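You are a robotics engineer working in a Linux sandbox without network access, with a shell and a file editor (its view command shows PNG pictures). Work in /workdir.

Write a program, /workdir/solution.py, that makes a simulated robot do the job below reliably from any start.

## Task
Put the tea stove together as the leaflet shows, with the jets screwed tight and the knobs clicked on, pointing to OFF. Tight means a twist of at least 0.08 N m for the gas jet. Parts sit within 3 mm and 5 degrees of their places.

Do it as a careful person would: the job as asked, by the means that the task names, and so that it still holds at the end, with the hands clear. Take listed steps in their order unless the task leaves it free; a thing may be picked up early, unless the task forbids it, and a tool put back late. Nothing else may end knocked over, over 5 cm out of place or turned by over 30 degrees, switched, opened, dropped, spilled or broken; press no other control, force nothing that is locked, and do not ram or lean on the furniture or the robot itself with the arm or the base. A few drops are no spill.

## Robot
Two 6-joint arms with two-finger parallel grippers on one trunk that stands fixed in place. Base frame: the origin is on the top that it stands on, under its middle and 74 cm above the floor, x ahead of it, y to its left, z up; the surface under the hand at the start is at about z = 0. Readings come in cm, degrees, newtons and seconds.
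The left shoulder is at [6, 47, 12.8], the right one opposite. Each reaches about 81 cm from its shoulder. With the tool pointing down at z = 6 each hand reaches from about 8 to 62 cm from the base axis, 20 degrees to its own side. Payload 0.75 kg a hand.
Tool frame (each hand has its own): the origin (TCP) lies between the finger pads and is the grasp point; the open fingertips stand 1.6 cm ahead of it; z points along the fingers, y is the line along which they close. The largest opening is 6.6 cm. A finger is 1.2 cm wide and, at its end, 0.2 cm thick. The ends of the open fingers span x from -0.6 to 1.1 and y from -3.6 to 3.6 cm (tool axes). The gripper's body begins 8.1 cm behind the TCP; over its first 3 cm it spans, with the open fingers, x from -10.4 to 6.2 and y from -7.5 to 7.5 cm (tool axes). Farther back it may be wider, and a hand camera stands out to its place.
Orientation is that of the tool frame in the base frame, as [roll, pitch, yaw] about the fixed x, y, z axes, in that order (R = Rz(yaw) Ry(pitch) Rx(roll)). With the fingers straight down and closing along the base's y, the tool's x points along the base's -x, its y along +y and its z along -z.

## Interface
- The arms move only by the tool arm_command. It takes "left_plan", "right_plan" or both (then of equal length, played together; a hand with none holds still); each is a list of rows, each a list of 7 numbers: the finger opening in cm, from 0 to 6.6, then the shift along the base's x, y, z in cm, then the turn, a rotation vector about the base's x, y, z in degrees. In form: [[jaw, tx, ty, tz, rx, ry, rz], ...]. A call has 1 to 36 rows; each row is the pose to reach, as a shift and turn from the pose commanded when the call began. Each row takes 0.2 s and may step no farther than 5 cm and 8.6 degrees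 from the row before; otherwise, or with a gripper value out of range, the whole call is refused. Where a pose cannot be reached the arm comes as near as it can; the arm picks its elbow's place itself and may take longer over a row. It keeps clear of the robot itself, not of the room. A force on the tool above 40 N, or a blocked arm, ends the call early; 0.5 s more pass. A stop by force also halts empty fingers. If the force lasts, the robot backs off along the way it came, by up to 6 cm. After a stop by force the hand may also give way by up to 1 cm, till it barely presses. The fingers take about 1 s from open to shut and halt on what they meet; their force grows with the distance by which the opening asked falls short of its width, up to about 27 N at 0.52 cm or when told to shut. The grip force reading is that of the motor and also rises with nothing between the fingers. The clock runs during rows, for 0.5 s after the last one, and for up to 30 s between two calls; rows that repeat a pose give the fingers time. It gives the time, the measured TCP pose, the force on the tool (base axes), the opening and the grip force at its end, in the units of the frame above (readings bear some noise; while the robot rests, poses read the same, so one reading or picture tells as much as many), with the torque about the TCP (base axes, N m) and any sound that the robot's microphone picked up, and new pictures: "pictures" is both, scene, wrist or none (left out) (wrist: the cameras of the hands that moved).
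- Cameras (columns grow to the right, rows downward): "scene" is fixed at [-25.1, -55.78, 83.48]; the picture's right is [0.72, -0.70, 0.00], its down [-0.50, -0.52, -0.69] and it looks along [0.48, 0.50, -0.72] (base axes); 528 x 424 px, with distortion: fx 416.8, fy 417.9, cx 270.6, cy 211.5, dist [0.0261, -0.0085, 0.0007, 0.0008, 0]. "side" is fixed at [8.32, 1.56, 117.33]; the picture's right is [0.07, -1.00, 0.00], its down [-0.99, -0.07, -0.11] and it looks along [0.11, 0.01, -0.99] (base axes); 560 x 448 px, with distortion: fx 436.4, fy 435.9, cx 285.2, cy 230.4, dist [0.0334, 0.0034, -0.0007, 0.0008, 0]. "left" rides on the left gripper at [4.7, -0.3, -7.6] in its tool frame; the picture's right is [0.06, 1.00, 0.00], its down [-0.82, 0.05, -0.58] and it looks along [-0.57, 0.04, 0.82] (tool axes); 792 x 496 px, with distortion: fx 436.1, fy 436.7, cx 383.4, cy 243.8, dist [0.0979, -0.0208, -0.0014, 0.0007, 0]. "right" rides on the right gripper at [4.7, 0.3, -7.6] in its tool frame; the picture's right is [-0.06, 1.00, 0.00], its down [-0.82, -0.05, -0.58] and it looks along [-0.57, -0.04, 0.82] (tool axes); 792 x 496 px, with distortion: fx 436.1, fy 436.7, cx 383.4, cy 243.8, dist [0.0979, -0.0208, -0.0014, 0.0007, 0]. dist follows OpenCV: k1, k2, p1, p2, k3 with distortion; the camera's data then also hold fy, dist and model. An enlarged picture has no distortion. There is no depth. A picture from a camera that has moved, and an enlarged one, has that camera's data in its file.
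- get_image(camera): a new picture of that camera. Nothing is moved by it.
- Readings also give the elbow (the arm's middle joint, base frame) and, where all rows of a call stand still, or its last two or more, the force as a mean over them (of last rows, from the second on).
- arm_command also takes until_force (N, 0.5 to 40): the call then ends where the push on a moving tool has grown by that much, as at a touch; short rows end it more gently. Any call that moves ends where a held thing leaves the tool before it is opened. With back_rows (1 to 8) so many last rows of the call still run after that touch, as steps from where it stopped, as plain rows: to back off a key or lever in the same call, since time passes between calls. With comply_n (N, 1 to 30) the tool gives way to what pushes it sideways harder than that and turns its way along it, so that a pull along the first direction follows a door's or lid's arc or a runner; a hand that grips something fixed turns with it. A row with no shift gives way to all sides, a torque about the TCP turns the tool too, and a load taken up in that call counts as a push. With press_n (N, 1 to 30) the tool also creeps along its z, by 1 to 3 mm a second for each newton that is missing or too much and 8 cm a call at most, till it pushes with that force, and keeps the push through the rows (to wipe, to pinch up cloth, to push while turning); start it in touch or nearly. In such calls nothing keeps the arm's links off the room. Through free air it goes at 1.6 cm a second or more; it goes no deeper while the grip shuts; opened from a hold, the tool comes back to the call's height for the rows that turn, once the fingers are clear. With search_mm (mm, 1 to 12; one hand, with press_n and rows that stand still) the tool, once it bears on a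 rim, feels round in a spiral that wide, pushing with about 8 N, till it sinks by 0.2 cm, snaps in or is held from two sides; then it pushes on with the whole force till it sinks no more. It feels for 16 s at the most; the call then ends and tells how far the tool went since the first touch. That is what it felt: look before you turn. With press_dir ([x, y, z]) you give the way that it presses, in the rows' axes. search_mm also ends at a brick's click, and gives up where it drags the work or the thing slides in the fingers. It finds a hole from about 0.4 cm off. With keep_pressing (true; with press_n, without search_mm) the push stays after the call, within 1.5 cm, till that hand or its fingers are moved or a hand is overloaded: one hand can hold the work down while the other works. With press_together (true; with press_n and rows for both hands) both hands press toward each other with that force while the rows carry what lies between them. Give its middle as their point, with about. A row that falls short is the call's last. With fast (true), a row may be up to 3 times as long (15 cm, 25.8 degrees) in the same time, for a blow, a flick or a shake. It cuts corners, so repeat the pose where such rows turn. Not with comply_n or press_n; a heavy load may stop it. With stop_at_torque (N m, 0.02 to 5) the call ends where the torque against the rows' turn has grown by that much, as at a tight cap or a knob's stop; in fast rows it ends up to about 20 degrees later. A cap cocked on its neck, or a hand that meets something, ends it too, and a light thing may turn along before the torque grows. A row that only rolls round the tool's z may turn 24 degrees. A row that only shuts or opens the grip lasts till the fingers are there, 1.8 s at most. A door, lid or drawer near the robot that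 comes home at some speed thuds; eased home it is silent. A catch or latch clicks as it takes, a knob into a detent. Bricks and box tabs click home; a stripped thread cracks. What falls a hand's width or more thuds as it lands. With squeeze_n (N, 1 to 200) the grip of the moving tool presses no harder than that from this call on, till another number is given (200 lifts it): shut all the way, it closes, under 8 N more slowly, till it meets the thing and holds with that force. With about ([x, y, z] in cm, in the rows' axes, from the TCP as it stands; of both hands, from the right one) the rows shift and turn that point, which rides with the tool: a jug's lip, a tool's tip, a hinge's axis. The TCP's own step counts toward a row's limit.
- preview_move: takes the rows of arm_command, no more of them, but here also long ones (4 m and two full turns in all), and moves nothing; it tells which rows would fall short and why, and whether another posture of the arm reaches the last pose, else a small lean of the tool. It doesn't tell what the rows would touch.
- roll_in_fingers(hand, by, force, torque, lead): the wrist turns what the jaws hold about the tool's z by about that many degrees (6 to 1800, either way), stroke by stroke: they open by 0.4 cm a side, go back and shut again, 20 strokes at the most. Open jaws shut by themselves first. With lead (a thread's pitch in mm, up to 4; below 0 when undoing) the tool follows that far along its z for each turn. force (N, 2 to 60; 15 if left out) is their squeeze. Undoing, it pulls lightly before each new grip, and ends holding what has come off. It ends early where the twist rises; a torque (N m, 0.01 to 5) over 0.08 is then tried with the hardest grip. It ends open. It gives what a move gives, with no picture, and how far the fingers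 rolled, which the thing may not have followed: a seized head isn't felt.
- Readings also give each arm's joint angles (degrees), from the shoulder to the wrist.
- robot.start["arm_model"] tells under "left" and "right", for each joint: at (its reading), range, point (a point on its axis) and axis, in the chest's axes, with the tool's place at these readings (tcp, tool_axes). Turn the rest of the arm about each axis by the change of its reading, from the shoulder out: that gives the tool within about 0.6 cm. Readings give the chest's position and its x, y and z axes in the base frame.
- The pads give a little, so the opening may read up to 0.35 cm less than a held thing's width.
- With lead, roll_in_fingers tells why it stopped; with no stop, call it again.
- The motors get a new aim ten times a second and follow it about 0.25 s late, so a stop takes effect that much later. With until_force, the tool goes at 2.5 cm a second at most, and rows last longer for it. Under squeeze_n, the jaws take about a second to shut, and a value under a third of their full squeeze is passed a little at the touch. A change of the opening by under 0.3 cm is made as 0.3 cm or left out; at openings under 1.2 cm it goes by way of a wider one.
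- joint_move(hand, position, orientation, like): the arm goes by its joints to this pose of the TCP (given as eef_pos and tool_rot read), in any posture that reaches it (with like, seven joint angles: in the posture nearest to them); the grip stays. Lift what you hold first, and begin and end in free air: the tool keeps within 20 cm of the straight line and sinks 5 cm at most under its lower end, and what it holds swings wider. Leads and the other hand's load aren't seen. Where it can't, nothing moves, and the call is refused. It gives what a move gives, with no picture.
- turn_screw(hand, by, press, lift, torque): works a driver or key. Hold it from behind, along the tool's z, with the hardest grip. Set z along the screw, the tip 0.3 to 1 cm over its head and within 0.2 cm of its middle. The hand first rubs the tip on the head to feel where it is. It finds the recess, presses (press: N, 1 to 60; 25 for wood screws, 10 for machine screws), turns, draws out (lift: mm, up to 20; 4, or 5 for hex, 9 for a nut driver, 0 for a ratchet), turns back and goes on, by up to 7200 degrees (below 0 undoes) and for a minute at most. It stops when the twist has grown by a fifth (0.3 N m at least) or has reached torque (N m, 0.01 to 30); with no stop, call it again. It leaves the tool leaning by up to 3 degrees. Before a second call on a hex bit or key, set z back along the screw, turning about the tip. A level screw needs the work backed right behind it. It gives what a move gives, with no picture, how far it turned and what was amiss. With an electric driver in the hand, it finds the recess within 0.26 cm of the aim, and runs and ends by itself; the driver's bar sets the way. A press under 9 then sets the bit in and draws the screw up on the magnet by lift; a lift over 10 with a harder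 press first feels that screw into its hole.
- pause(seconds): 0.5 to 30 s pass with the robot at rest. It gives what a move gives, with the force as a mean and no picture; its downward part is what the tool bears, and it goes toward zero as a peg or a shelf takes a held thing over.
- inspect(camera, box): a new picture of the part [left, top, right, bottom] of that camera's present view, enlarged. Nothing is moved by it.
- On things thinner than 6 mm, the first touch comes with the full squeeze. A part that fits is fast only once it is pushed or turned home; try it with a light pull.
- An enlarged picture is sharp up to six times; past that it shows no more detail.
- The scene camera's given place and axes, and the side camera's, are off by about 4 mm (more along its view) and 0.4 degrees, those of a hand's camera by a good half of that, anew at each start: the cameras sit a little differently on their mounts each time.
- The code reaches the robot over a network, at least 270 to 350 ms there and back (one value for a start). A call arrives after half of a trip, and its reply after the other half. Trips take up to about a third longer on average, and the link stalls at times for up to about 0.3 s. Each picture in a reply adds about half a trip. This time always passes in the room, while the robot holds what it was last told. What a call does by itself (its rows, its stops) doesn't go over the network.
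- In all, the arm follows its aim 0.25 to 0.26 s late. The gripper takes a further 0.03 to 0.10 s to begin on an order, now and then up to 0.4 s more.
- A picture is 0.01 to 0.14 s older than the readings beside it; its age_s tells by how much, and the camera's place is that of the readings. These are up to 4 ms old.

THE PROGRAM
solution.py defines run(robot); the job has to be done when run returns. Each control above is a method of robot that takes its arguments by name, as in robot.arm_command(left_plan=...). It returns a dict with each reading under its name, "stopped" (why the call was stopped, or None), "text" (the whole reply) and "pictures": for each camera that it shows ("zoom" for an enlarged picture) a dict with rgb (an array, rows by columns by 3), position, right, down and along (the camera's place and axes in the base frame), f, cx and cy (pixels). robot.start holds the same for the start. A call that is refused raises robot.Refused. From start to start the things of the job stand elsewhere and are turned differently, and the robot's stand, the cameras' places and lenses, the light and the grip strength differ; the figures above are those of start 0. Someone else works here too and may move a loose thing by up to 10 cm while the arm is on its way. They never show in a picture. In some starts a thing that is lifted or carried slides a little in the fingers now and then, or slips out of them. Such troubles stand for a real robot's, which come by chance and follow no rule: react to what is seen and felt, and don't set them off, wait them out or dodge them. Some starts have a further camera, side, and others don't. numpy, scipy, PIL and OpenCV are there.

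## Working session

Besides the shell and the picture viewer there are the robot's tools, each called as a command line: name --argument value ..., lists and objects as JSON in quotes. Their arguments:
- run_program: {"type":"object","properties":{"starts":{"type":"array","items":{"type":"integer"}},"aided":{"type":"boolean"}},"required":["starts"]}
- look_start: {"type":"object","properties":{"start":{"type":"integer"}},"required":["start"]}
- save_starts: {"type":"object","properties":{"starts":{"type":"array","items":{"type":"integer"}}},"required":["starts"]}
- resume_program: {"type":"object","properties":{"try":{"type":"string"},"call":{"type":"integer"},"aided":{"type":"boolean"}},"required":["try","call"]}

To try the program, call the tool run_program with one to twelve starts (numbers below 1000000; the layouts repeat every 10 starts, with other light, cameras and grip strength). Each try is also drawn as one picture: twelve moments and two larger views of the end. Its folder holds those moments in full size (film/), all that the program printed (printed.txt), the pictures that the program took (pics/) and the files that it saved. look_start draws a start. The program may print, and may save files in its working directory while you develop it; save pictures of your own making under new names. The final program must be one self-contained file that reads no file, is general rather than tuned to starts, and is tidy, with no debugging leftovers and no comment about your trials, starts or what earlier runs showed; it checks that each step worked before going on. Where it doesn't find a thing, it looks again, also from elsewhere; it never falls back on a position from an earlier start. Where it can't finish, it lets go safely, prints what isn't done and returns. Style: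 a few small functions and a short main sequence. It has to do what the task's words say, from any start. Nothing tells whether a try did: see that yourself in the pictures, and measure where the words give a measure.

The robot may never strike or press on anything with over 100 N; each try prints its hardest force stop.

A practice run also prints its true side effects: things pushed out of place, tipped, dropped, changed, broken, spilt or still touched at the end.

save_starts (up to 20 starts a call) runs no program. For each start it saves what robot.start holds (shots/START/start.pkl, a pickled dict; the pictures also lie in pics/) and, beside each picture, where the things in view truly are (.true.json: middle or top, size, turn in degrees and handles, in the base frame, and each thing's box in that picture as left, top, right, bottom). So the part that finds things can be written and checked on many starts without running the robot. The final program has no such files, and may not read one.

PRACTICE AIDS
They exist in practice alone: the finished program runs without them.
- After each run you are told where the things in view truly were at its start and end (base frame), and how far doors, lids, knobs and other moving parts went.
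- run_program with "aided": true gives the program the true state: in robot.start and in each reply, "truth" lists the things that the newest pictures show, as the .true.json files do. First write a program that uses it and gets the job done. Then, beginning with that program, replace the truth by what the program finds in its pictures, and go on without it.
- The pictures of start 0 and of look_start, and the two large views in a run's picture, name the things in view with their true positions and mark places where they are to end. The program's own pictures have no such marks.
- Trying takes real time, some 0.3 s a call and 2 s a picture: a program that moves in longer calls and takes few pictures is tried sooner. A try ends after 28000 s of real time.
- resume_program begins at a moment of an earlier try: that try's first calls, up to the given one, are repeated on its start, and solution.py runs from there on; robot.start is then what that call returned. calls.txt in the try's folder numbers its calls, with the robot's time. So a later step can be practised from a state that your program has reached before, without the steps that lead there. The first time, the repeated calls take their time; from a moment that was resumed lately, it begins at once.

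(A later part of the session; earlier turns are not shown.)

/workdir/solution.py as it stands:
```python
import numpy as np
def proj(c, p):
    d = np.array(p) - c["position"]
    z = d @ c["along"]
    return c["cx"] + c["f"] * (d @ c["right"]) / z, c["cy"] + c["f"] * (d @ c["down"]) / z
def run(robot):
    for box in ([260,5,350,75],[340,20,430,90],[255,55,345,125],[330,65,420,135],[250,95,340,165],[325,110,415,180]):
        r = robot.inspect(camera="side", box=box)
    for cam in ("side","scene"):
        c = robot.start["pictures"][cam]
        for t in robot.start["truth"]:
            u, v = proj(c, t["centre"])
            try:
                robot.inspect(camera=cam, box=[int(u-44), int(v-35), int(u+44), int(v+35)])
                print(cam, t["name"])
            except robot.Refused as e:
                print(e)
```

run_program --starts '[1]' --aided true

```text
start 1: the program ran to its end; ended at 14 s after 32 calls; force stops 0; side effects: none; picture: runs/003_start1/film.png
truly, at the start (base frame, cm): pan support middle [49.2, 31.7, 3.3], turned 128.0 degrees; mixer cup middle [20.2, 30.1, 1.5], turned 53.0 degrees; large flame crown middle [16.6, -31.2, 1.0], turned 156.0 degrees; large burner cap middle [53.6, 46.7, 0.9], turned -110.0 degrees; pan support middle [36.7, -29.4, 3.3], turned 100.0 degrees; mixer cup middle [34.6, -46.8, 1.5], turned -84.0 degrees; small flame crown middle [42.9, 52.3, 1.0], turned 62.0 degrees; small burner cap middle [20.3, -44.0, 0.9], turned 3.0 degrees; spill pan middle [19.0, -0.4, 1.3], turned -79.0 degrees; gas jet middle [23.7, 13.5, 0.8], turned -168.0 degrees; gas knob middle [33.2, 30.1, 1.3], turned -54.0 degrees; gas jet middle [54.4, -15.6, 0.8], turned -73.0 degrees; gas knob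 middle [19.7, -14.6, 1.3], turned -42.0 degrees
truly, at the end (base frame, cm): pan support middle [49.2, 31.7, 3.3], turned 128.0 degrees; mixer cup middle [20.2, 30.1, 1.5], turned 53.0 degrees; large flame crown middle [16.6, -31.2, 1.0], turned 156.0 degrees; large burner cap middle [53.6, 46.7, 0.9], turned -110.0 degrees; pan support middle [36.7, -29.4, 3.3], turned 100.0 degrees; mixer cup middle [34.6, -46.8, 1.5], turned -84.0 degrees; small flame crown middle [42.9, 52.3, 1.0], turned 62.0 degrees; small burner cap middle [20.3, -44.0, 0.9], turned 3.0 degrees; spill pan middle [19.0, -0.4, 1.3], turned -79.0 degrees; gas jet middle [23.7, 13.5, 0.8], turned -168.0 degrees; gas knob middle [33.2, 30.1, 1.3], turned -54.0 degrees; gas jet middle [54.4, -15.6, 0.8], turned -73.0 degrees; gas knob middle [19.7, -14.6, 1.3], turned -42.0 degrees
side pan support
side mixer cup
side large flame crown
side large burner cap
side pan support
side mixer cup
side small flame crown
side small burner cap
side spill pan
side gas jet
side gas knob
side gas jet
side gas knob
scene pan support
scene mixer cup
scene large flame crown
scene large burner cap
scene pan support
scene mixer cup
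scene small flame crown
scene small burner cap
scene spill pan
scene gas jet
scene gas knob
scene gas jet
scene gas knob
```

```bash
cd /workdir; cat > mont.py <<'E'
import sys,cv2,numpy as np
def mont(files,out,cols=3,w=None,label=True):
    ims=[]
    for f in files:
        im=cv2.imread(f) if isinstance(f,str) else f
        if w: im=cv2.resize(im,(w,int(im.shape[0]*w/im.shape[1])),interpolation=cv2.INTER_AREA)
        if label and isinstance(f,str): cv2.putText(im,f.split('/')[-1][:-4],(4,14),0,0.5,(0,255,255),1)
        ims.append(im)
    H=max(i.shape[0] for i in ims);W=max(i.shape[1] for i in ims)
    rows=(len(ims)+cols-1)//cols
    o=np.zeros((rows*H,cols*W,3),np.uint8)
    for k,i in enumerate(ims):
        o[k//cols*H:k//cols*H+i.shape[0],k%cols*W:k%cols*W+i.shape[1]]=i
    cv2.imwrite(out,o)
if __name__=='__main__':
    mont(sys.argv[4:],sys.argv[1],int(sys.argv[2]),int(sys.argv[3]) or None)
E
P=runs/003_start1/pics; python3 mont.py v/a.png 2 0 $P/00[1-6]_zoom.png;  python3 mont.py v/b.png 5 330 $P/00[7-9]_zoom.png $P/0[123]?_zoom.png
```

```text
(no output)
```

View /workdir/v/a.png

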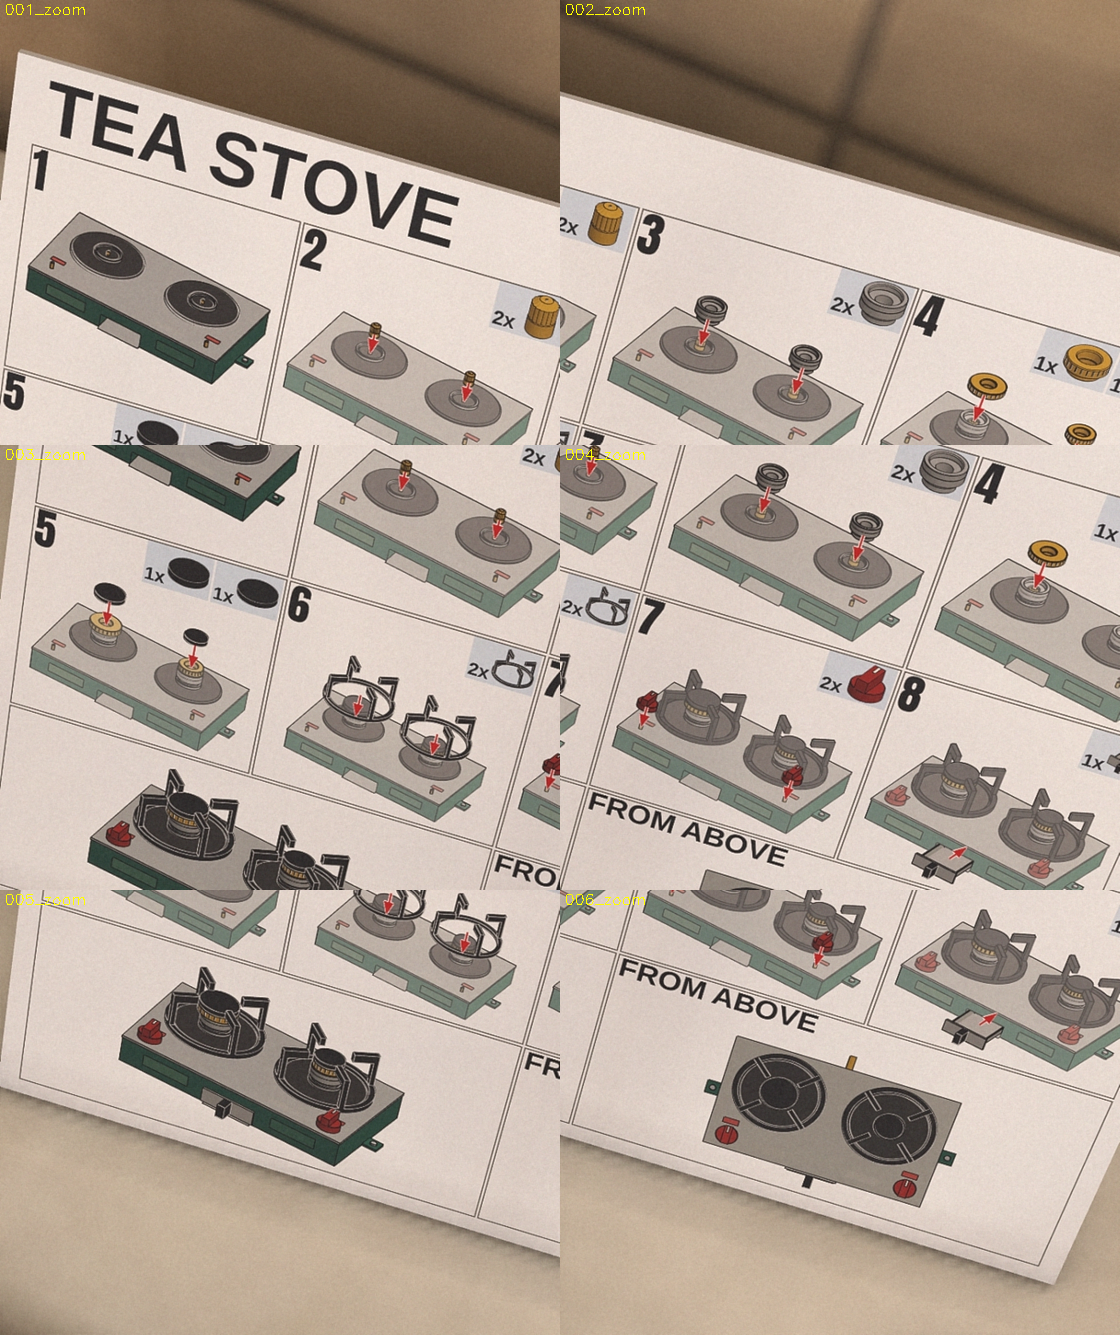

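View /workdir/v/b.png

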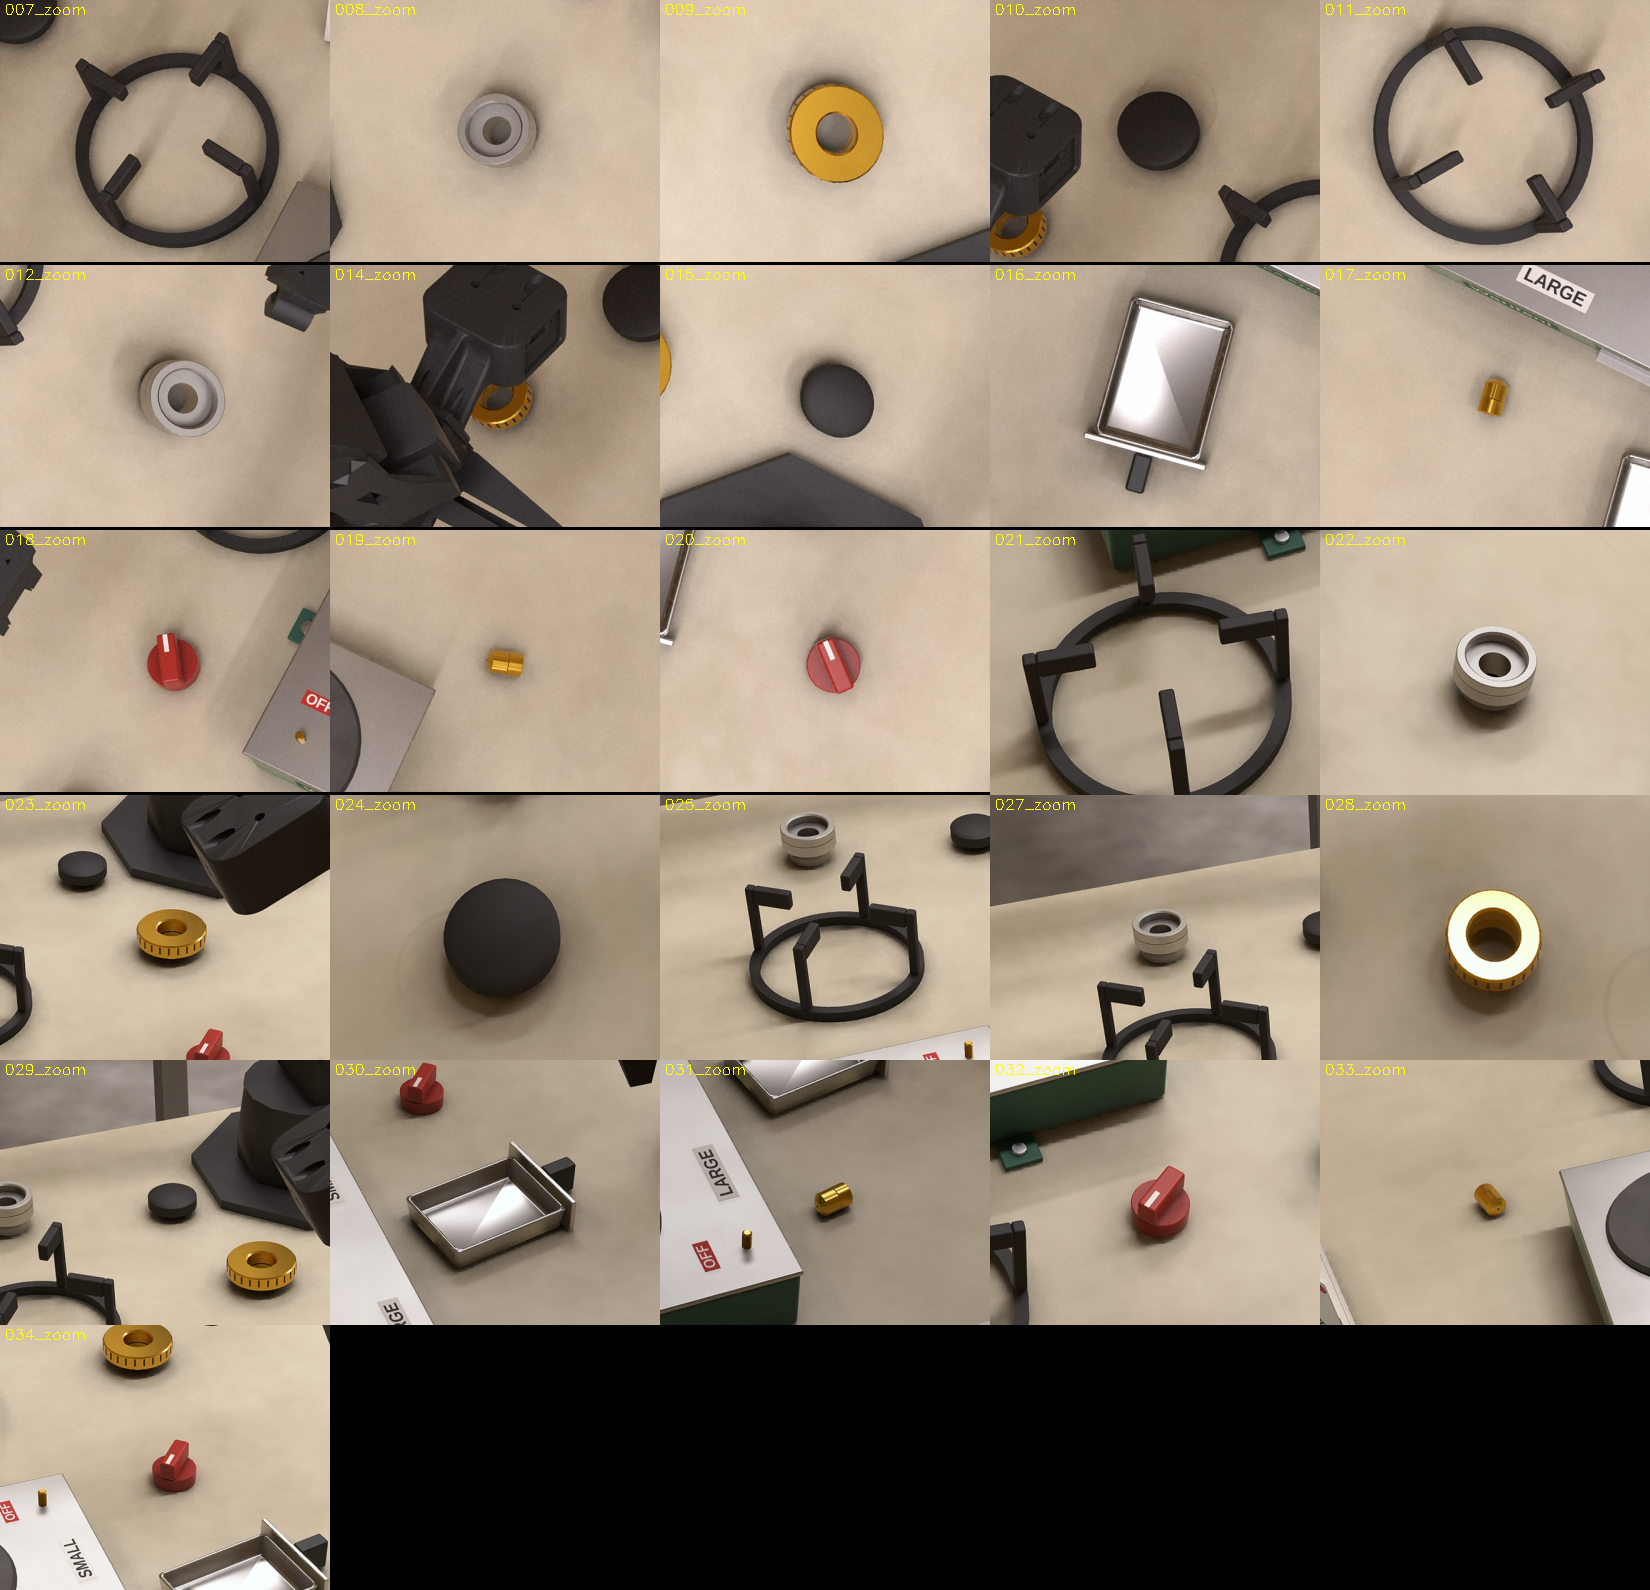

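```bash
mkdir -p /workdir/dev; cd /workdir/dev; cat > base0.py <<'E'
import pickle
import numpy as np
import cv2
from scipy.spatial.transform import Rotation as Rot

def rotv(v): return Rot.from_rotvec(v, degrees=True).as_matrix()
def vrot(R): return Rot.from_matrix(R).as_rotvec(degrees=True)
def pose(R=None, p=(0, 0, 0)):
    T = np.eye(4)
    if R is not None: T[:3, :3] = R
    T[:3, 3] = p
    return T
DOWN = np.diag([-1., 1, -1])
def down(p, yaw=0., pitch=0.):
    return pose(rotv([0, 0, yaw]) @ rotv([0, pitch, 0]) @ DOWN, p)

class Arm:
    def __init__(s, robot, name, log):
        s.robot, s.name, s.log = robot, name, log
        s.take(robot.start); s.jaw = 6.6; s.cmd = s.T.copy()
    def take(s, r):
        s.r = r
        s.T = pose(Rot.from_euler('xyz', r[s.name + '_tool_rot'], degrees=True).as_matrix(), r[s.name + '_eef_pos'])
    def step(s, d, w=(0, 0, 0), jaw=None, v=3., wv=7., hold=0, **kw):
        d, w = np.array(d, float), np.array(w, float)
        n = max(1, int(np.ceil(max(np.linalg.norm(d) / v, np.linalg.norm(w) / wv))))
        if jaw is not None: s.jaw = jaw
        rows = [[s.jaw, *(d * k / n), *(w * k / n)] for k in range(1, n + 1)]
        rows += rows[-1:] * hold
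        r = s.robot.arm_command(**{s.name + '_plan': [[float(x) for x in q] for q in rows]}, **kw)
        s.cmd = pose(rotv(w) @ s.cmd[:3, :3], s.cmd[:3, 3] + d)
        s.take(r)
        s.log.append(dict(arm=s.name, d=d, w=w, cmd=s.cmd.copy(), T=s.T.copy(), r=r))
        if r['stopped']: print('stopped', r['stopped'])
        return r
    def go(s, T, **kw):
        return s.step(T[:3, 3] - s.T[:3, 3], vrot(T[:3, :3] @ s.T[:3, :3].T), **kw)
    def goc(s, T, **kw):
        return s.step(T[:3, 3] - s.cmd[:3, 3], vrot(T[:3, :3] @ s.cmd[:3, :3].T), **kw)
def save(log, name='log.pkl'):
    pickle.dump(log, open(name, 'wb'))
E
cat > e1.py <<'E'
def run(robot):
    log = []
    L, R = Arm(robot, 'left', log), Arm(robot, 'right', log)
    r = R.goc(down([33, -12, 22], 0), pictures='wrist')
    print(r['text']); print(r.keys())
    for ax in range(3):
        for sg, n in ((1, 6), (-1, 12), (1, 6)):
            for k in range(n):
                d = np.zeros(3); d[ax] = 0.2 * sg
                R.step(d)
    for p, yaw, pitch in [([33,-12,14],0,0),([33,-12,14],45,0),([36,-12,14],90,0),([36,-12,14],135,0),([30,-15,22],45,0),([25,-5,22],0,0),([25,0,20],-30,0),([20,-5,14],0,0),([25,-25,14],60,0),([25,-25,28],60,0),([45,-25,22],100,0),([45,-25,14],120,0),([30,-10,14],45,-25),([30,-10,14],45,25)]:
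        R.goc(down(p, yaw, pitch), pictures='wrist')
    R.goc(down([35, -45, 25], 0))
    for p, yaw, pitch in [([33,12,22],0,0),([33,12,14],-45,0),([36,12,14],-90,0),([30,15,22],-45,0),([25,5,22],0,0),([25,0,20],30,0),([25,25,28],-60,0),([45,25,22],-100,0)]:
        L.goc(down(p, yaw, pitch), pictures='wrist')
    save(log)
E
cat base0.py e1.py > ../solution.py
```

```text
(no output)
```

run_program --starts '[0]' --aided true

```text
start 0: the program ran to its end; ended at 134 s after 96 calls; force stops 0; side effects: none; picture: runs/004_start0/film.png
truly, at the start (base frame, cm): pan support middle [35.1, 32.7, 3.3], turned -142.0 degrees; mixer cup middle [9.7, 23.4, 1.5], turned 100.0 degrees; large flame crown middle [6.3, -32.3, 1.0], turned 170.0 degrees; large burner cap middle [22.5, 50.7, 0.9], turned 11.0 degrees; pan support middle [47.0, -26.6, 3.3], turned 16.0 degrees; mixer cup middle [26.1, -33.1, 1.5], turned 5.0 degrees; small flame crown middle [8.3, 12.4, 1.0], turned -176.0 degrees; small burner cap middle [24.5, -24.2, 0.9], turned -174.0 degrees; spill pan middle [14.3, -3.7, 1.3], turned -106.0 degrees; gas jet middle [15.0, 6.9, 0.8], turned 169.0 degrees; gas knob middle [28.8, 19.2, 1.3], turned 160.0 degrees; gas jet middle [33.1, -32.5, 0.8], turned -31.0 degrees; gas knob middle [10.7, -15.4, 1.3], turned -150.0 degrees
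truly, at the end (base frame, cm): pan support middle [35.1, 32.7, 3.3], turned -142.0 degrees; mixer cup middle [9.7, 23.4, 1.5], turned 100.0 degrees; large flame crown middle [6.3, -32.3, 1.0], turned 170.0 degrees; large burner cap middle [22.5, 50.7, 0.9], turned 11.0 degrees; pan support middle [47.0, -26.6, 3.3], turned 16.0 degrees; mixer cup middle [26.1, -33.1, 1.5], turned 5.0 degrees; small flame crown middle [8.3, 12.4, 1.0], turned -176.0 degrees; small burner cap middle [24.5, -24.2, 0.9], turned -174.0 degrees; spill pan middle [14.3, -3.7, 1.3], turned -106.0 degrees; gas jet middle [15.0, 6.9, 0.8], turned 169.0 degrees; gas knob middle [28.8, 19.2, 1.3], turned 160.0 degrees; gas jet middle [33.1, -32.5, 0.8], turned -31.0 degrees; gas knob middle [10.7, -15.4, 1.3], turned -150.0 degrees; leaflet middle [66.8, 9.5, 13.3], turned -82.0 degrees
time_s: 3.1
left_eef_pos: [31.58, 35.6, 33.05]
left_tool_rot: [179.9, -0.7, 180.0]
left_wrist_force: [-0.9, -0.4, -0.4]
left_wrist_torque: [0.19, 0.08, 0.06]
left_width: 6.59
left_grasp_force: 0.0
left_joint angles: [23.9, -11.6, 0.0, 82.8, 0.2, 109.4, 23.9]
left_elbow: [5.78, 47.11, 43.4]
right_eef_pos: [32.78, -12.17, 21.86]
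right_tool_rot: [-179.5, 0.3, -179.7]
right_wrist_force: [-6.2, -9.6, -5.5]
right_wrist_torque: [0.21, -0.04, 0.02]
right_width: 6.59
right_grasp_force: 0.1
right_joint angles: [52.7, 16.2, 0.0, 70.2, -0.5, 93.9, 52.4]
right_elbow: [14.5, -35.78, 39.9]
right joints allow a turn about the tool's z of: [120.0, -220.0]
chest position: [-0.0, -0.0, 12.8]
chest axes: [[1.0, 0.0, 0.0], [0.0, 1.0, 0.0], [0.0, 0.0, 1.0]]
dict_keys(['stopped', 'text', 'time_s', 'left_eef_pos', 'left_tool_rot', 'left_wrist_force', 'left_wrist_torque', 'left_width', 'left_grasp_force', 'left_joint angles', 'left_elbow', 'right_eef_pos', 'right_tool_rot', 'right_wrist_force', 'right_wrist_torque', 'right_width', 'right_grasp_force', 'right_joint angles', 'right_elbow', "right joints allow a turn about the tool's z of", 'chest position', 'chest axes', 'truth', 'pictures'])
```

```bash
ls /workdir/runs/*start0 
```

```text
/workdir/runs/002_start0:
calls.txt
film
film.png
pics
printed.txt
solution.py

/workdir/runs/004_start0:
calls.txt
film
film.png
log.pkl
pics
printed.txt
solution.py
```

```bash
cd /workdir; P=runs/004_start0/pics; ls $P | grep png | tr '\n' ' '; python3 mont.py v/a.png 4 460 $(ls $P/0*_right.png $P/0*_left.png | grep -v 000_ | sort); cd dev; python3 -c "
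from base0 import *
np.set_printoptions(precision=2,suppress=True,linewidth=200)
log=pickle.load(open('../runs/004_start0/log.pkl','rb'))
for i,l in enumerate(log):
    if i<26 or 49<=i:
      print(i,l['arm'][0],l['cmd'][:3,3],l['T'][:3,3]-l['cmd'][:3,3],vrot(l['T'][:3,:3]@l['cmd'][:3,:3].T),np.array(l['r'][l['arm']+'_wrist_force']), l['r']['time_s'])
"
```

```text
000_left.png 000_right.png 000_scene.png 000_side.png 001_right.png 089_right.png 090_right.png 091_right.png 093_right.png 094_right.png 096_right.png 097_right.png 098_right.png 100_right.png 101_right.png 102_right.png 104_right.png 105_right.png 106_right.png 109_left.png 111_left.png 112_left.png 113_left.png 115_left.png 116_left.png 117_left.png 119_left.png 0 r [ 33. -12.  22.] [-0.22 -0.17 -0.14] [-0.5 -0.3  0.3] [-6.2 -9.6 -5.5] 3.1
1 r [ 33.2 -12.   22. ] [-0.21 -0.13 -0.16] [-0.6 -0.3  0.1] [ -8.2 -10.3  -5.4] 4.3
2 r [ 33.4 -12.   22. ] [-0.17 -0.12 -0.18] [-0.6 -0.3  0.1] [-7.9 -9.6 -4.2] 5.3
3 r [ 33.6 -12.   22. ] [-0.19 -0.14 -0.1 ] [-0.6 -0.3  0.1] [-8.5 -9.9 -4.6] 6.2
4 r [ 33.8 -12.   22. ] [-0.09 -0.09 -0.02] [-0.5 -0.3  0.1] [ -7.4 -10.5  -5.2] 7.3
5 r [ 34. -12.  22.] [-0.11 -0.08 -0.04] [-0.5 -0.4  0.1] [-7.3 -9.5 -4.4] 8.3
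6 r [ 34.2 -12.   22. ] [-0.14 -0.06 -0.07] [-0.5 -0.3 -0. ] [-7.1 -9.3 -4.6] 9.3
7 r [ 34. -12.  22.] [ 0.07 -0.05 -0.06] [-0.5 -0.4 -0. ] [-3.2 -4.6 -1.7] 10.4
8 r [ 33.8 -12.   22. ] [ 0.13  0.   -0.11] [-0.6 -0.3 -0. ] [3.8 4.3 4.6] 11.4
9 r [ 33.6 -12.   22. ] [ 0.15  0.   -0.33] [-0.9 -0.1 -0. ] [6.6 7.6 3.8] 12.4
10 r [ 33.4 -12.   22. ] [ 0.22  0.09 -0.42] [-0.9 -0.   0. ] [6.  7.4 4.5] 13.4
11 r [ 33.2 -12.   22. ] [ 0.28  0.11 -0.63] [-1.2  0.1  0. ] [8.1 9.6 4.9] 14.4
12 r [ 33. -12.  22.] [ 0.25  0.08 -0.9 ] [-1.5   0.4   0.11] [10.3 12.6  4.1] 15.6
13 r [ 32.8 -12.   22. ] [ 0.34  0.09 -0.98] [-1.5   0.4   0.01] [10.7 11.9  4.1] 16.6
14 r [ 32.6 -12.   22. ] [ 0.31  0.06 -0.9 ] [-1.5  0.3  0. ] [10.  12.3  3.3] 17.6
15 r [ 32.4 -12.   22. ] [ 0.34  0.1  -0.97] [-1.5   0.4   0.01] [ 8.6 12.8  4. ] 18.6
16 r [ 32.2 -12.   22. ] [ 0.34  0.09 -0.95] [-1.5   0.4   0.01] [ 9.7 12.9  5.2] 19.6
17 r [ 32. -12.  22.] [ 0.26  0.15 -0.97] [-1.5  0.3  0. ] [ 9.7 13.7  4.4] 20.6
18 r [ 31.8 -12.   22. ] [ 0.26  0.16 -0.88] [-1.5  0.3  0. ] [10.2 14.   3.4] 21.6
19 r [ 32. -12.  22.] [ 0.05  0.16 -0.87] [-1.5  0.3  0. ] [ 7.5 10.8  1.9] 22.6
20 r [ 32.2 -12.   22. ] [-0.03  0.06 -0.85] [-1.4  0.3  0. ] [ 2.3  3.6 -1.8] 23.6
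21 r [ 32.4 -12.   22. ] [-0.12  0.03 -0.77] [-1.3  0.2  0.1] [-2.6 -2.6 -4.3] 24.7
22 r [ 32.6 -12.   22. ] [-0.07  0.   -0.43] [-1.  -0.1 -0. ] [-4.7 -6.3 -5.1] 25.6
23 r [ 32.8 -12.   22. ] [-0.1  -0.06 -0.33] [-0.8 -0.2  0.1] [-6.2 -7.7 -4.5] 26.7
24 r [ 33. -12.  22.] [-0.13 -0.05 -0.11] [-0.6 -0.4  0.1] [-8.2 -9.8 -4.8] 27.7
25 r [ 33.  -11.8  22. ] [-0.07 -0.14 -0.07] [-0.6 -0.4  0.1] [-8.4 -9.7 -5.6] 28.7
49 r [ 33.  -12.   22.2] [ 0.06 -0.18 -0.26] [-0.7 -0.3  0.1] [-6.4 -8.5 -4.8] 53.6
50 r [ 33.  -12.   22.4] [ 0.07 -0.2  -0.33] [-0.8 -0.3  0.1] [-5.8 -8.9 -5. ] 54.6
51 r [ 33.  -12.   22.6] [ 0.04 -0.22 -0.33] [-0.8 -0.3  0.1] [-5.9 -7.8 -5.1] 55.7
52 r [ 33.  -12.   22.8] [ 0.05 -0.18 -0.16] [-0.6 -0.4 -0. ] [-8.1 -9.8 -5.9] 56.8
53 r [ 33. -12.  23.] [ 0.04 -0.21 -0.26] [-0.7 -0.3 -0. ] [-7.1 -8.9 -5.8] 57.8
54 r [ 33.  -12.   23.2] [ 0.03 -0.25 -0.26] [-0.7 -0.3 -0. ] [-5.9 -9.7 -6. ] 58.8
55 r [ 33. -12.  23.] [ 0.03 -0.24 -0.06] [-0.7 -0.3 -0. ] [-1.4 -2.2 -1. ] 59.8
56 r [ 33.  -12.   22.8] [ 0.08 -0.14  0.09] [-0.5 -0.5  0.1] [1.4 2.4 5. ] 60.8
57 r [ 33.  -12.   22.6] [ 0.1  -0.14  0.08] [-0.6 -0.4  0.1] [3.  2.  4.9] 61.8
58 r [ 33.  -12.   22.4] [ 0.13 -0.09  0.16] [-0.4 -0.5  0.1] [1.  0.9 3.8] 62.8
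59 r [ 33.  -12.   22.2] [ 0.12 -0.11  0.08] [-0.6 -0.5  0.1] [3.2 3.8 3.9] 63.8
60 r [ 33. -12.  22.] [ 0.15 -0.05  0.13] [-0.5 -0.5  0.1] [0.6 1.2 4.5] 64.8
61 r [ 33.  -12.   21.8] [ 0.12 -0.1  -0.01] [-0.6 -0.4  0.1] [2.8 4.  3.8] 65.8
62 r [ 33.  -12.   21.6] [ 0.13 -0.09 -0.15] [-0.7 -0.4  0.1] [3.1 3.5 4. ] 66.8
63 r [ 33.  -12.   21.4] [ 0.13 -0.07 -0.08] [-0.7 -0.4  0.1] [2.6 4.1 4.5] 67.8
64 r [ 33.  -12.   21.2] [ 0.1  -0.07 -0.06] [-0.7 -0.3  0.1] [3.  3.7 3.9] 68.9
65 r [ 33. -12.  21.] [ 0.12 -0.1  -0.14] [-0.7 -0.3  0.1] [3.8 5.  4.2] 69.9
66 r [ 33.  -12.   20.8] [ 0.1  -0.08 -0.14] [-0.8 -0.3  0.1] [4.  5.3 4.3] 70.9
67 r [ 33. -12.  21.] [ 0.1  -0.08 -0.36] [-0.8 -0.3  0.1] [1.5 3.3 0.7] 71.9
68 r [ 33.  -12.   21.2] [ 0.05 -0.16 -0.36] [-0.9 -0.2  0.1] [-5.  -6.4 -4. ] 73.0
69 r [ 33.  -12.   21.4] [ 0.07 -0.1  -0.27] [-0.8 -0.3  0.1] [-6.5 -7.7 -4.7] 74.0
70 r [ 33.  -12.   21.6] [ 0.06 -0.13 -0.34] [-0.9 -0.2 -0. ] [-4.9 -6.6 -5.3] 75.0
71 r [ 33.  -12.   21.8] [ 0.03 -0.16 -0.43] [-0.9 -0.2 -0. ] [-4.1 -7.2 -5.4] 76.0
72 r [ 33. -12.  22.] [ 0.04 -0.15 -0.34] [-0.9 -0.2 -0. ] [-4.6 -6.  -5.1] 77.0
73 r [ 33. -12.  14.] [0.09 0.08 0.32] [-0.3 -0.6  0.2] [0.5 0.  3.9] 78.5
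74 r [ 33. -12.  14.] [-0.07  0.03 -0.19] [-0.21 -0.21 -0.4 ] [3.3 3.6 1.9] 80.8
75 r [ 36. -12.  14.] [-0.25 -0.1  -0.09] [ 0.3  0.5 -0.2] [-7.4 -9.9 -2.3] 83.2
76 r [ 36. -12.  14.] [-0.18 -0.22 -0.08] [-0.07  1.2  -0.19] [-7.8 -8.5 -2.7] 85.5
77 r [ 30. -15.  22.] [ 0.34  0.24 -0.75] [-0.35  0.49 -0.  ] [7.1 8.7 1.5] 89.1
78 r [25. -5. 22.] [ 0.12 -0.14 -0.21] [-0.9  -0.8   0.29] [ -5.5 -11.8  -5.1] 91.5
79 r [25.  0. 20.] [ 0.06 -0.28 -0.15] [-1.73 -0.39  0.19] [ -6.4 -15.6  -6.2] 93.5
80 r [20. -5. 14.] [ 0.1  -0.15 -0.86] [-1.9  -0.39 -0.51] [ 4.6 14.3  1. ] 95.5
81 r [ 25. -25.  14.] [ 0.08 -0.04 -0.06] [-0.26  0.15 -0.3 ] [6.4 7.6 1.3] 98.2
82 r [ 25. -25.  28.] [ 0.15 -0.21 -0.22] [ 0.05  0.09 -0.4 ] [-2.5 -3.2 -5.3] 100.2
83 r [ 45. -25.  22.] [-0.16 -0.06 -0.02] [ 0.44  0.99 -0.2 ] [-10.9  -5.6  -4.9] 102.6
84 r [ 45. -25.  14.] [0.12 0.02 0.4 ] [ 0.47  1.19 -0.29] [-0.6  0.2  4.2] 104.1
85 r [ 30. -10.  14.] [ 0.   -0.04 -0.8 ] [-0.84  0.71  0.16] [ 6.3 10.1 -1.5] 107.5
86 r [ 30. -10.  14.] [-0.01 -0.17 -0.1 ] [ 0.15 -0.41  0.08] [ -8.2 -12.3  -2.6] 110.0
87 r [ 35. -45.  25.] [ 0.    0.21 -0.29] [-0.2  0.6  0. ] [7.2 1.2 0.9] 113.7
88 l [33. 12. 22.] [-0.47  0.32 -0.27] [ 0.7  0.3 -0.2] [-7.2  8.8 -4.1] 116.3
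89 l [33. 12. 14.] [-0.13  0.12  0.2 ] [-0.14 -0.    0.4 ] [ 1.  -0.9  4. ] 118.8
90 l [36. 12. 14.] [-0.29  0.3  -0.27] [-0.1  0.8  0.2] [-8.4  8.8 -2.9] 121.2
91 l [30. 15. 22.] [ 0.09 -0.26 -0.81] [ 0.21  0.49 -0.3 ] [ 7.8 -8.8  2.4] 123.5
92 l [25.  5. 22.] [-0.05  0.32 -0.3 ] [ 0.4 -0.4 -0.3] [-5.5 12.2 -6.4] 125.9
93 l [25.  0. 20.] [-0.07  0.24 -0.36] [ 1.09 -0.29 -0.19] [-4.  12.3 -3.6] 127.9
94 l [25. 25. 28.] [ 0.18 -0.22 -0.2 ] [-0.01  0.22  0.2 ] [ 6.3 -6.7  3.8] 131.5
95 l [45. 25. 22.] [-0.26  0.19 -0.4 ] [-0.01  1.12  0.2 ] [-10.3   5.7  -5. ] 133.8
```

View /workdir/v/a.png

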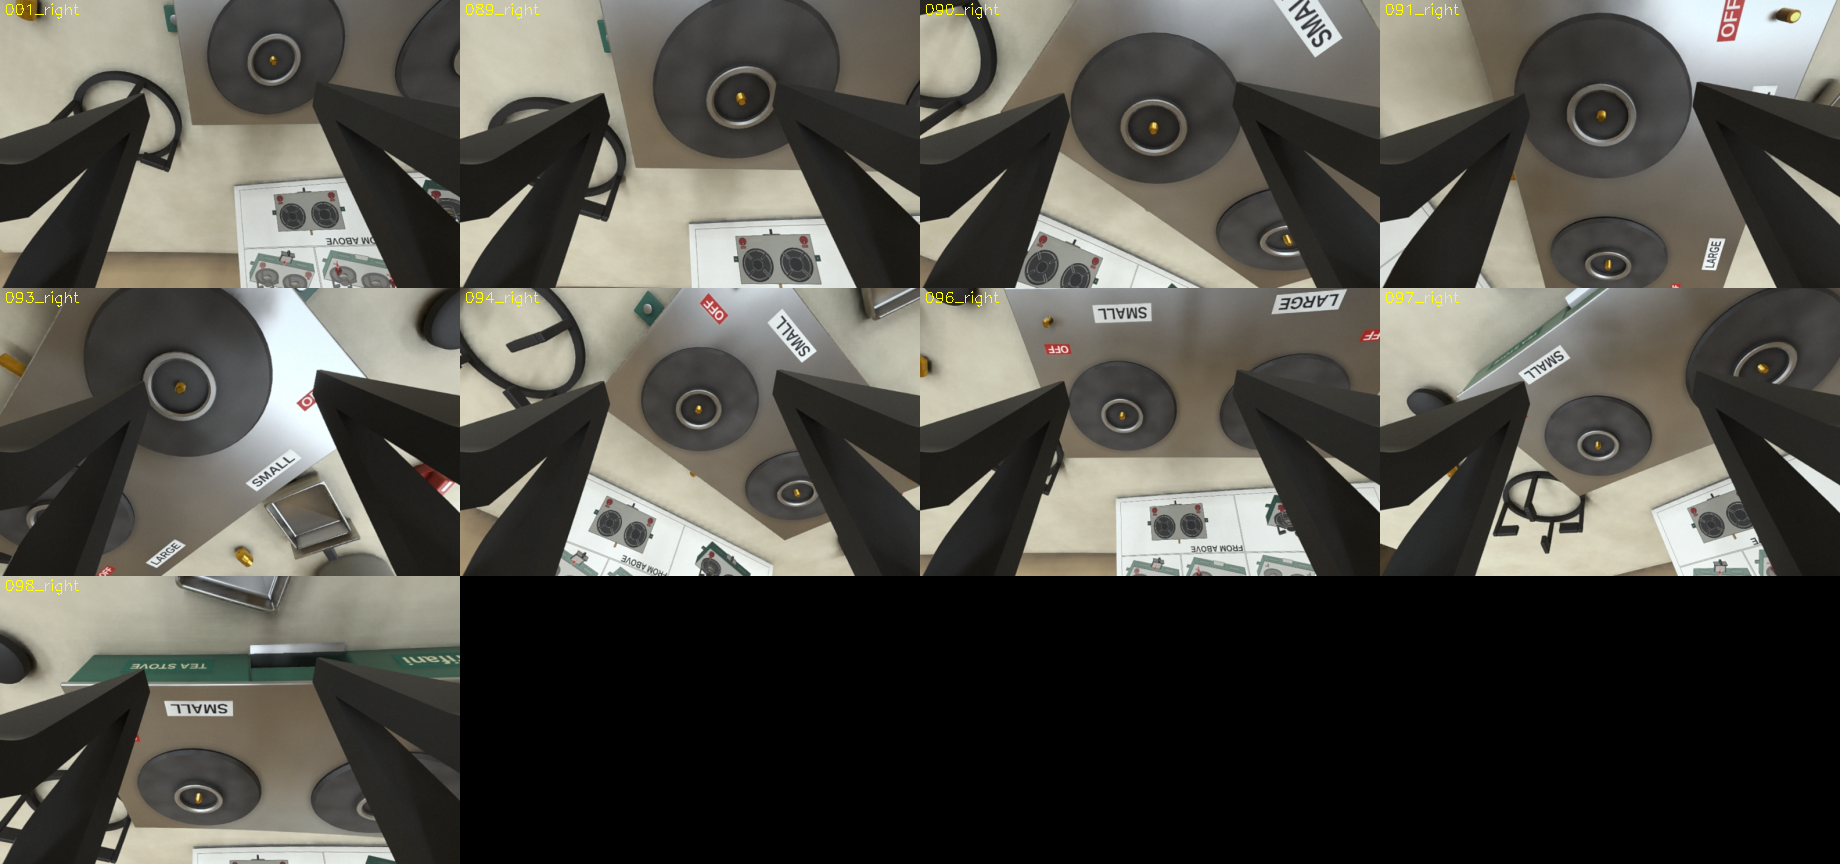

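```bash
cd /workdir/dev; cat > kin0.py <<'E'
from base0 import *
class Chain:
    def __init__(s, start, name):
        m = start['arm_model'][name]; k = [0, 1, 3, 4, 5, 6]
        s.at = np.array(m['at'])[k]; s.range = np.array(m['range'])[k]
        s.pt = np.array(m['point'])[k] + start['chest position']; s.ax = np.array(m['axis'])[k]
        s.ax /= np.linalg.norm(s.ax, axis=1)[:, None]
        s.T0 = pose(Rot.from_matrix(np.array(m['tool_axes']).T).as_matrix(), np.array(m['tcp']) + start['chest position'])
    def fk(s, q):
        T = np.eye(4); ax = []; pt = []
        for a, p, d in zip(s.ax, s.pt, q - s.at):
            ax.append(T[:3, :3] @ a); pt.append(T[:3, :3] @ p + T[:3, 3])
            R = cv2.Rodrigues(a * np.radians(d))[0]
            T = T @ pose(R, p - R @ p)
        T = T @ s.T0; ax = np.array(ax)
        return T, np.vstack([np.radians(np.cross(ax, T[:3, 3] - np.array(pt))).T, ax.T])
    def ik(s, T, q):
        q = np.array(q, float)
        for _ in range(40):
            F, J = s.fk(q)
            e = np.r_[T[:3, 3] - F[:3, 3], vrot(T[:3, :3] @ F[:3, :3].T)]
            if np.abs(e).max() < 1e-4: break
            d = np.linalg.solve(J.T @ J + 1e-5 * np.eye(6), J.T @ e)
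            q += d * min(1, 20 / np.abs(d).max())
        return q
E
python3 -c "
from kin0 import *
np.set_printoptions(precision=2,suppress=True,linewidth=200)
st=pickle.load(open('../shots/0/start.pkl','rb'))
ch={n:Chain(st,n) for n in ('left','right')}
log=pickle.load(open('../runs/004_start0/log.pkl','rb'))
prev={}
for i,l in enumerate(log):
    c=ch[l['arm']]; q=np.array(l['r'][l['arm']+'_joint angles'])[[0,1,3,4,5,6]]
    qm=c.ik(l['T'],q); qc=c.ik(l['cmd'],q)
    if i<40 or i>72: print(i,'dq',qc-prev.get(l['arm'],qc),'e',qm-qc,'ik-read',np.abs(qm-q).max().round(2))
    prev[l['arm']]=qc
"
```

```text
0 dq [0. 0. 0. 0. 0. 0.] e [ 0.34 -0.45  0.93 -0.54 -0.27  0.  ] ik-read 0.1
1 dq [-0.2   0.27 -0.4  -0.    0.13 -0.2 ] e [ 0.39 -0.31  0.77 -0.61 -0.17  0.25] ik-read 0.06
2 dq [-0.2   0.27 -0.4  -0.    0.13 -0.2 ] e [ 0.35 -0.25  0.71 -0.61 -0.18  0.21] ik-read 0.06
3 dq [-0.2   0.27 -0.41 -0.    0.13 -0.2 ] e [ 0.35 -0.3   0.64 -0.61 -0.05  0.21] ik-read 0.08
4 dq [-0.2   0.28 -0.41 -0.    0.14 -0.2 ] e [ 0.26 -0.13  0.23 -0.55  0.1   0.12] ik-read 0.09
5 dq [-0.2   0.28 -0.42 -0.    0.14 -0.2 ] e [ 0.33 -0.19  0.37 -0.63 -0.03  0.18] ik-read 0.17
6 dq [-0.2   0.28 -0.42 -0.    0.14 -0.2 ] e [ 0.33 -0.16  0.37 -0.55 -0.01  0.29] ik-read 0.09
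7 dq [ 0.2  -0.28  0.42  0.   -0.14  0.2 ] e [ 0.17  0.11 -0.05 -0.63  0.08  0.12] ik-read 0.07
8 dq [ 0.2  -0.28  0.42  0.   -0.14  0.2 ] e [ 0.14  0.38 -0.36 -0.61  0.26  0.09] ik-read 0.06
9 dq [ 0.2  -0.28  0.41  0.   -0.14  0.2 ] e [ 0.13  0.65 -0.34 -0.64  0.33  0.08] ik-read 0.04
10 dq [ 0.2  -0.27  0.41  0.   -0.13  0.2 ] e [ 0.1   0.94 -0.6  -0.56  0.36  0.06] ik-read 0.09
11 dq [ 0.2  -0.27  0.4   0.   -0.13  0.2 ] e [ 0.1   1.26 -0.66 -0.66  0.41  0.05] ik-read 0.11
12 dq [ 0.2  -0.27  0.4   0.   -0.13  0.2 ] e [ 0.08  1.45 -0.43 -0.6   0.41 -0.07] ik-read 0.08
13 dq [ 0.21 -0.27  0.39  0.   -0.13  0.21] e [-0.01  1.58 -0.46 -0.6   0.31 -0.05] ik-read 0.07
14 dq [ 0.21 -0.27  0.39  0.   -0.12  0.21] e [ 0.03  1.45 -0.41 -0.67  0.34 -0.01] ik-read 0.09
15 dq [ 0.21 -0.26  0.39  0.   -0.12  0.21] e [-0.01  1.6  -0.49 -0.59  0.33 -0.05] ik-read 0.05
16 dq [ 0.21 -0.26  0.38  0.   -0.12  0.21] e [-0.02  1.58 -0.5  -0.58  0.36 -0.06] ik-read 0.06
17 dq [ 0.21 -0.26  0.38  0.   -0.12  0.21] e [ 0.14  1.53 -0.38 -0.65  0.23  0.1 ] ik-read 0.04
18 dq [ 0.21 -0.26  0.37  0.   -0.12  0.21] e [ 0.15  1.56 -0.58 -0.65  0.41  0.11] ik-read 0.09
19 dq [-0.21  0.26 -0.37 -0.    0.12 -0.21] e [ 0.37  1.29 -0.21 -0.65  0.31  0.33] ik-read 0.08
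20 dq [-0.21  0.26 -0.38 -0.    0.12 -0.21] e [ 0.35  0.95  0.24 -0.59  0.11  0.31] ik-read 0.04
21 dq [-0.21  0.26 -0.38 -0.    0.12 -0.21] e [ 0.43  0.68  0.48 -0.62 -0.    0.29] ik-read 0.09
22 dq [-0.21  0.26 -0.39 -0.    0.12 -0.21] e [ 0.38  0.41  0.22 -0.68  0.11  0.34] ik-read 0.05
23 dq [-0.21  0.27 -0.39 -0.    0.12 -0.21] e [ 0.35  0.11  0.47 -0.64 -0.07  0.21] ik-read 0.12
24 dq [-0.21  0.27 -0.39 -0.    0.13 -0.21] e [ 0.4  -0.1   0.36 -0.68 -0.03  0.26] ik-read 0.05
25 dq [ 0.16  0.35 -0.52  0.    0.17  0.16] e [ 0.27 -0.17  0.39 -0.68  0.01  0.12] ik-read 0.07
26 dq [ 0.16  0.35 -0.52  0.    0.17  0.16] e [ 0.09 -0.25  0.6  -0.6  -0.06 -0.06] ik-read 0.11
27 dq [ 0.16  0.36 -0.53  0.    0.17  0.16] e [ 0.06 -0.27  0.56 -0.68 -0.05  0.01] ik-read 0.14
28 dq [ 0.15  0.36 -0.54  0.    0.18  0.15] e [ 0.11 -0.27  0.48 -0.68  0.03  0.06] ik-read 0.05
29 dq [ 0.15  0.36 -0.54  0.    0.18  0.15] e [ 0.01 -0.15  0.44 -0.68 -0.05 -0.05] ik-read 0.07
30 dq [ 0.15  0.36 -0.55  0.    0.18  0.15] e [ 0.12 -0.13  0.51 -0.68 -0.13  0.06] ik-read 0.09
31 dq [-0.15 -0.36  0.55 -0.   -0.18 -0.15] e [ 0.27  0.26 -0.09 -0.68  0.07  0.21] ik-read 0.06
32 dq [-0.15 -0.36  0.54 -0.   -0.18 -0.15] e [ 0.41  0.64 -0.14 -0.68  0.24  0.36] ik-read 0.04
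33 dq [-0.15 -0.36  0.54 -0.   -0.18 -0.15] e [ 0.41  1.04 -0.27 -0.7   0.33  0.35] ik-read 0.07
34 dq [-0.16 -0.36  0.53 -0.   -0.17 -0.16] e [ 0.32  1.35 -0.27 -0.67  0.3   0.27] ik-read 0.04
35 dq [-0.16 -0.35  0.52 -0.   -0.17 -0.16] e [ 0.48  1.54 -0.39 -0.73  0.31  0.32] ik-read 0.09
36 dq [-0.16 -0.35  0.52 -0.   -0.17 -0.16] e [ 0.4   1.5  -0.42 -0.67  0.29  0.25] ik-read 0.13
37 dq [-0.16 -0.35  0.51 -0.   -0.16 -0.16] e [ 0.36  1.58 -0.62 -0.68  0.4   0.21] ik-read 0.08
38 dq [-0.16 -0.34  0.51 -0.   -0.16 -0.16] e [ 0.35  1.37 -0.21 -0.68  0.21  0.21] ik-read 0.05
39 dq [-0.16 -0.34  0.5  -0.   -0.16 -0.16] e [ 0.52  1.52 -0.52 -0.68  0.37  0.37] ik-read 0.05
73 dq [ -0.     0.97  13.9    0.   -14.87  -0.01] e [ 0.27  0.03 -0.66 -0.67  0.5   0.19] ik-read 0.08
74 dq [  0.01   0.02  -0.03  -0.03   0.03 -44.99] e [ 0.23  0.06  0.28 -0.3  -0.3   0.69] ik-read 0.09
75 dq [ -2.94   3.75  -5.72  -0.04   1.97 -47.93] e [-0.09 -0.38  0.77  0.58 -0.29  0.01] ik-read 0.06
76 dq [  0.01  -0.01   0.02  -0.02  -0.04 -44.99] e [-0.38  0.04  0.1   0.87  0.7  -0.32] ik-read 0.06
77 dq [  3.71 -13.45   4.1    0.05   9.39  93.7 ] e [-0.27  1.19 -0.17  0.18 -0.44 -0.27] ik-read 0.09
78 dq [ 12.52  13.04 -18.79   0.04   5.72  57.53] e [ 0.27  0.16  0.16 -1.11  0.17 -0.14] ik-read 0.07
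79 dq [  2.33  11.5  -14.9    0.     3.38  32.34] e [ 0.22  0.75 -0.99 -1.03  1.69 -0.16] ik-read 0.14
80 dq [  3.57 -14.72  35.13  -0.   -20.4  -26.44] e [ 0.25  1.26 -0.21 -0.97  0.64  0.94] ik-read 0.07
81 dq [-22.37 -27.82  35.33  -0.05  -7.49 -82.36] e [-0.13  0.27 -0.15 -0.06  0.18  0.19] ik-read 0.07
82 dq [ -0.    -2.17 -24.9    0.    27.07  -0.  ] e [-0.56 -0.16  0.58  0.1  -0.4  -0.15] ik-read 0.05
83 dq [-19.74  30.18 -26.07  -0.03  -4.15 -59.74] e [-0.35  0.12 -0.14  0.87  0.67 -0.08] ik-read 0.08
84 dq [  0.     0.81  14.12  -0.   -14.95 -19.98] e [-0.49  0.65 -1.75  1.    1.92 -0.35] ik-read 0.1
85 dq [ 30.38 -15.32  25.13  -8.58 -33.7  110.06] e [-0.16  0.96  0.07  0.42 -0.   -0.52] ik-read 0.15
86 dq [ -4.73  32.56 -49.74  13.21  65.72  -8.64] e [ 0.   -0.66  1.23 -0.31 -0.92 -0.15] ik-read 0.06
87 dq [-51.16 -48.82  42.89  -4.58 -18.67  -6.93] e [ 0.52  0.4   0.17 -0.15  0.05  0.51] ik-read 0.06
88 dq [0. 0. 0. 0. 0. 0.] e [ 0.32 -0.66  1.49 -0.19 -0.09  0.1 ] ik-read 0.07
89 dq [  0.     0.98  13.89  -0.03 -14.86 -45.  ] e [-0.   -0.49  0.34  0.09  0.03  0.38] ik-read 0.09
90 dq [ -2.95   3.74  -5.71  -0.03   1.97 -47.94] e [-0.26 -0.44  1.21  0.68 -0.32 -0.17] ik-read 0.07
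91 dq [  3.73 -13.46   4.11   0.04   9.36  48.72] e [-0.01  0.85  0.41  0.27 -0.79 -0.31] ik-read 0.04
92 dq [ 12.52  13.06 -18.82   0.03   5.73  57.53] e [ 0.12 -0.64  1.57 -0.53 -0.73 -0.23] ik-read 0.07
93 dq [  2.33  11.52 -14.93   0.     3.39  32.33] e [ 0.24  0.02  0.67 -0.69  0.21 -0.07] ik-read 0.09
94 dq [ -18.8   -44.74   45.63   -0.05   -0.84 -108.81] e [-0.11  0.56 -0.17  0.18 -0.26  0.12] ik-read 0.08
95 dq [-19.75  30.18 -26.06  -0.03  -4.15 -59.75] e [-0.3  -0.03  0.81  0.55  0.18 -0.06] ik-read 0.14
```

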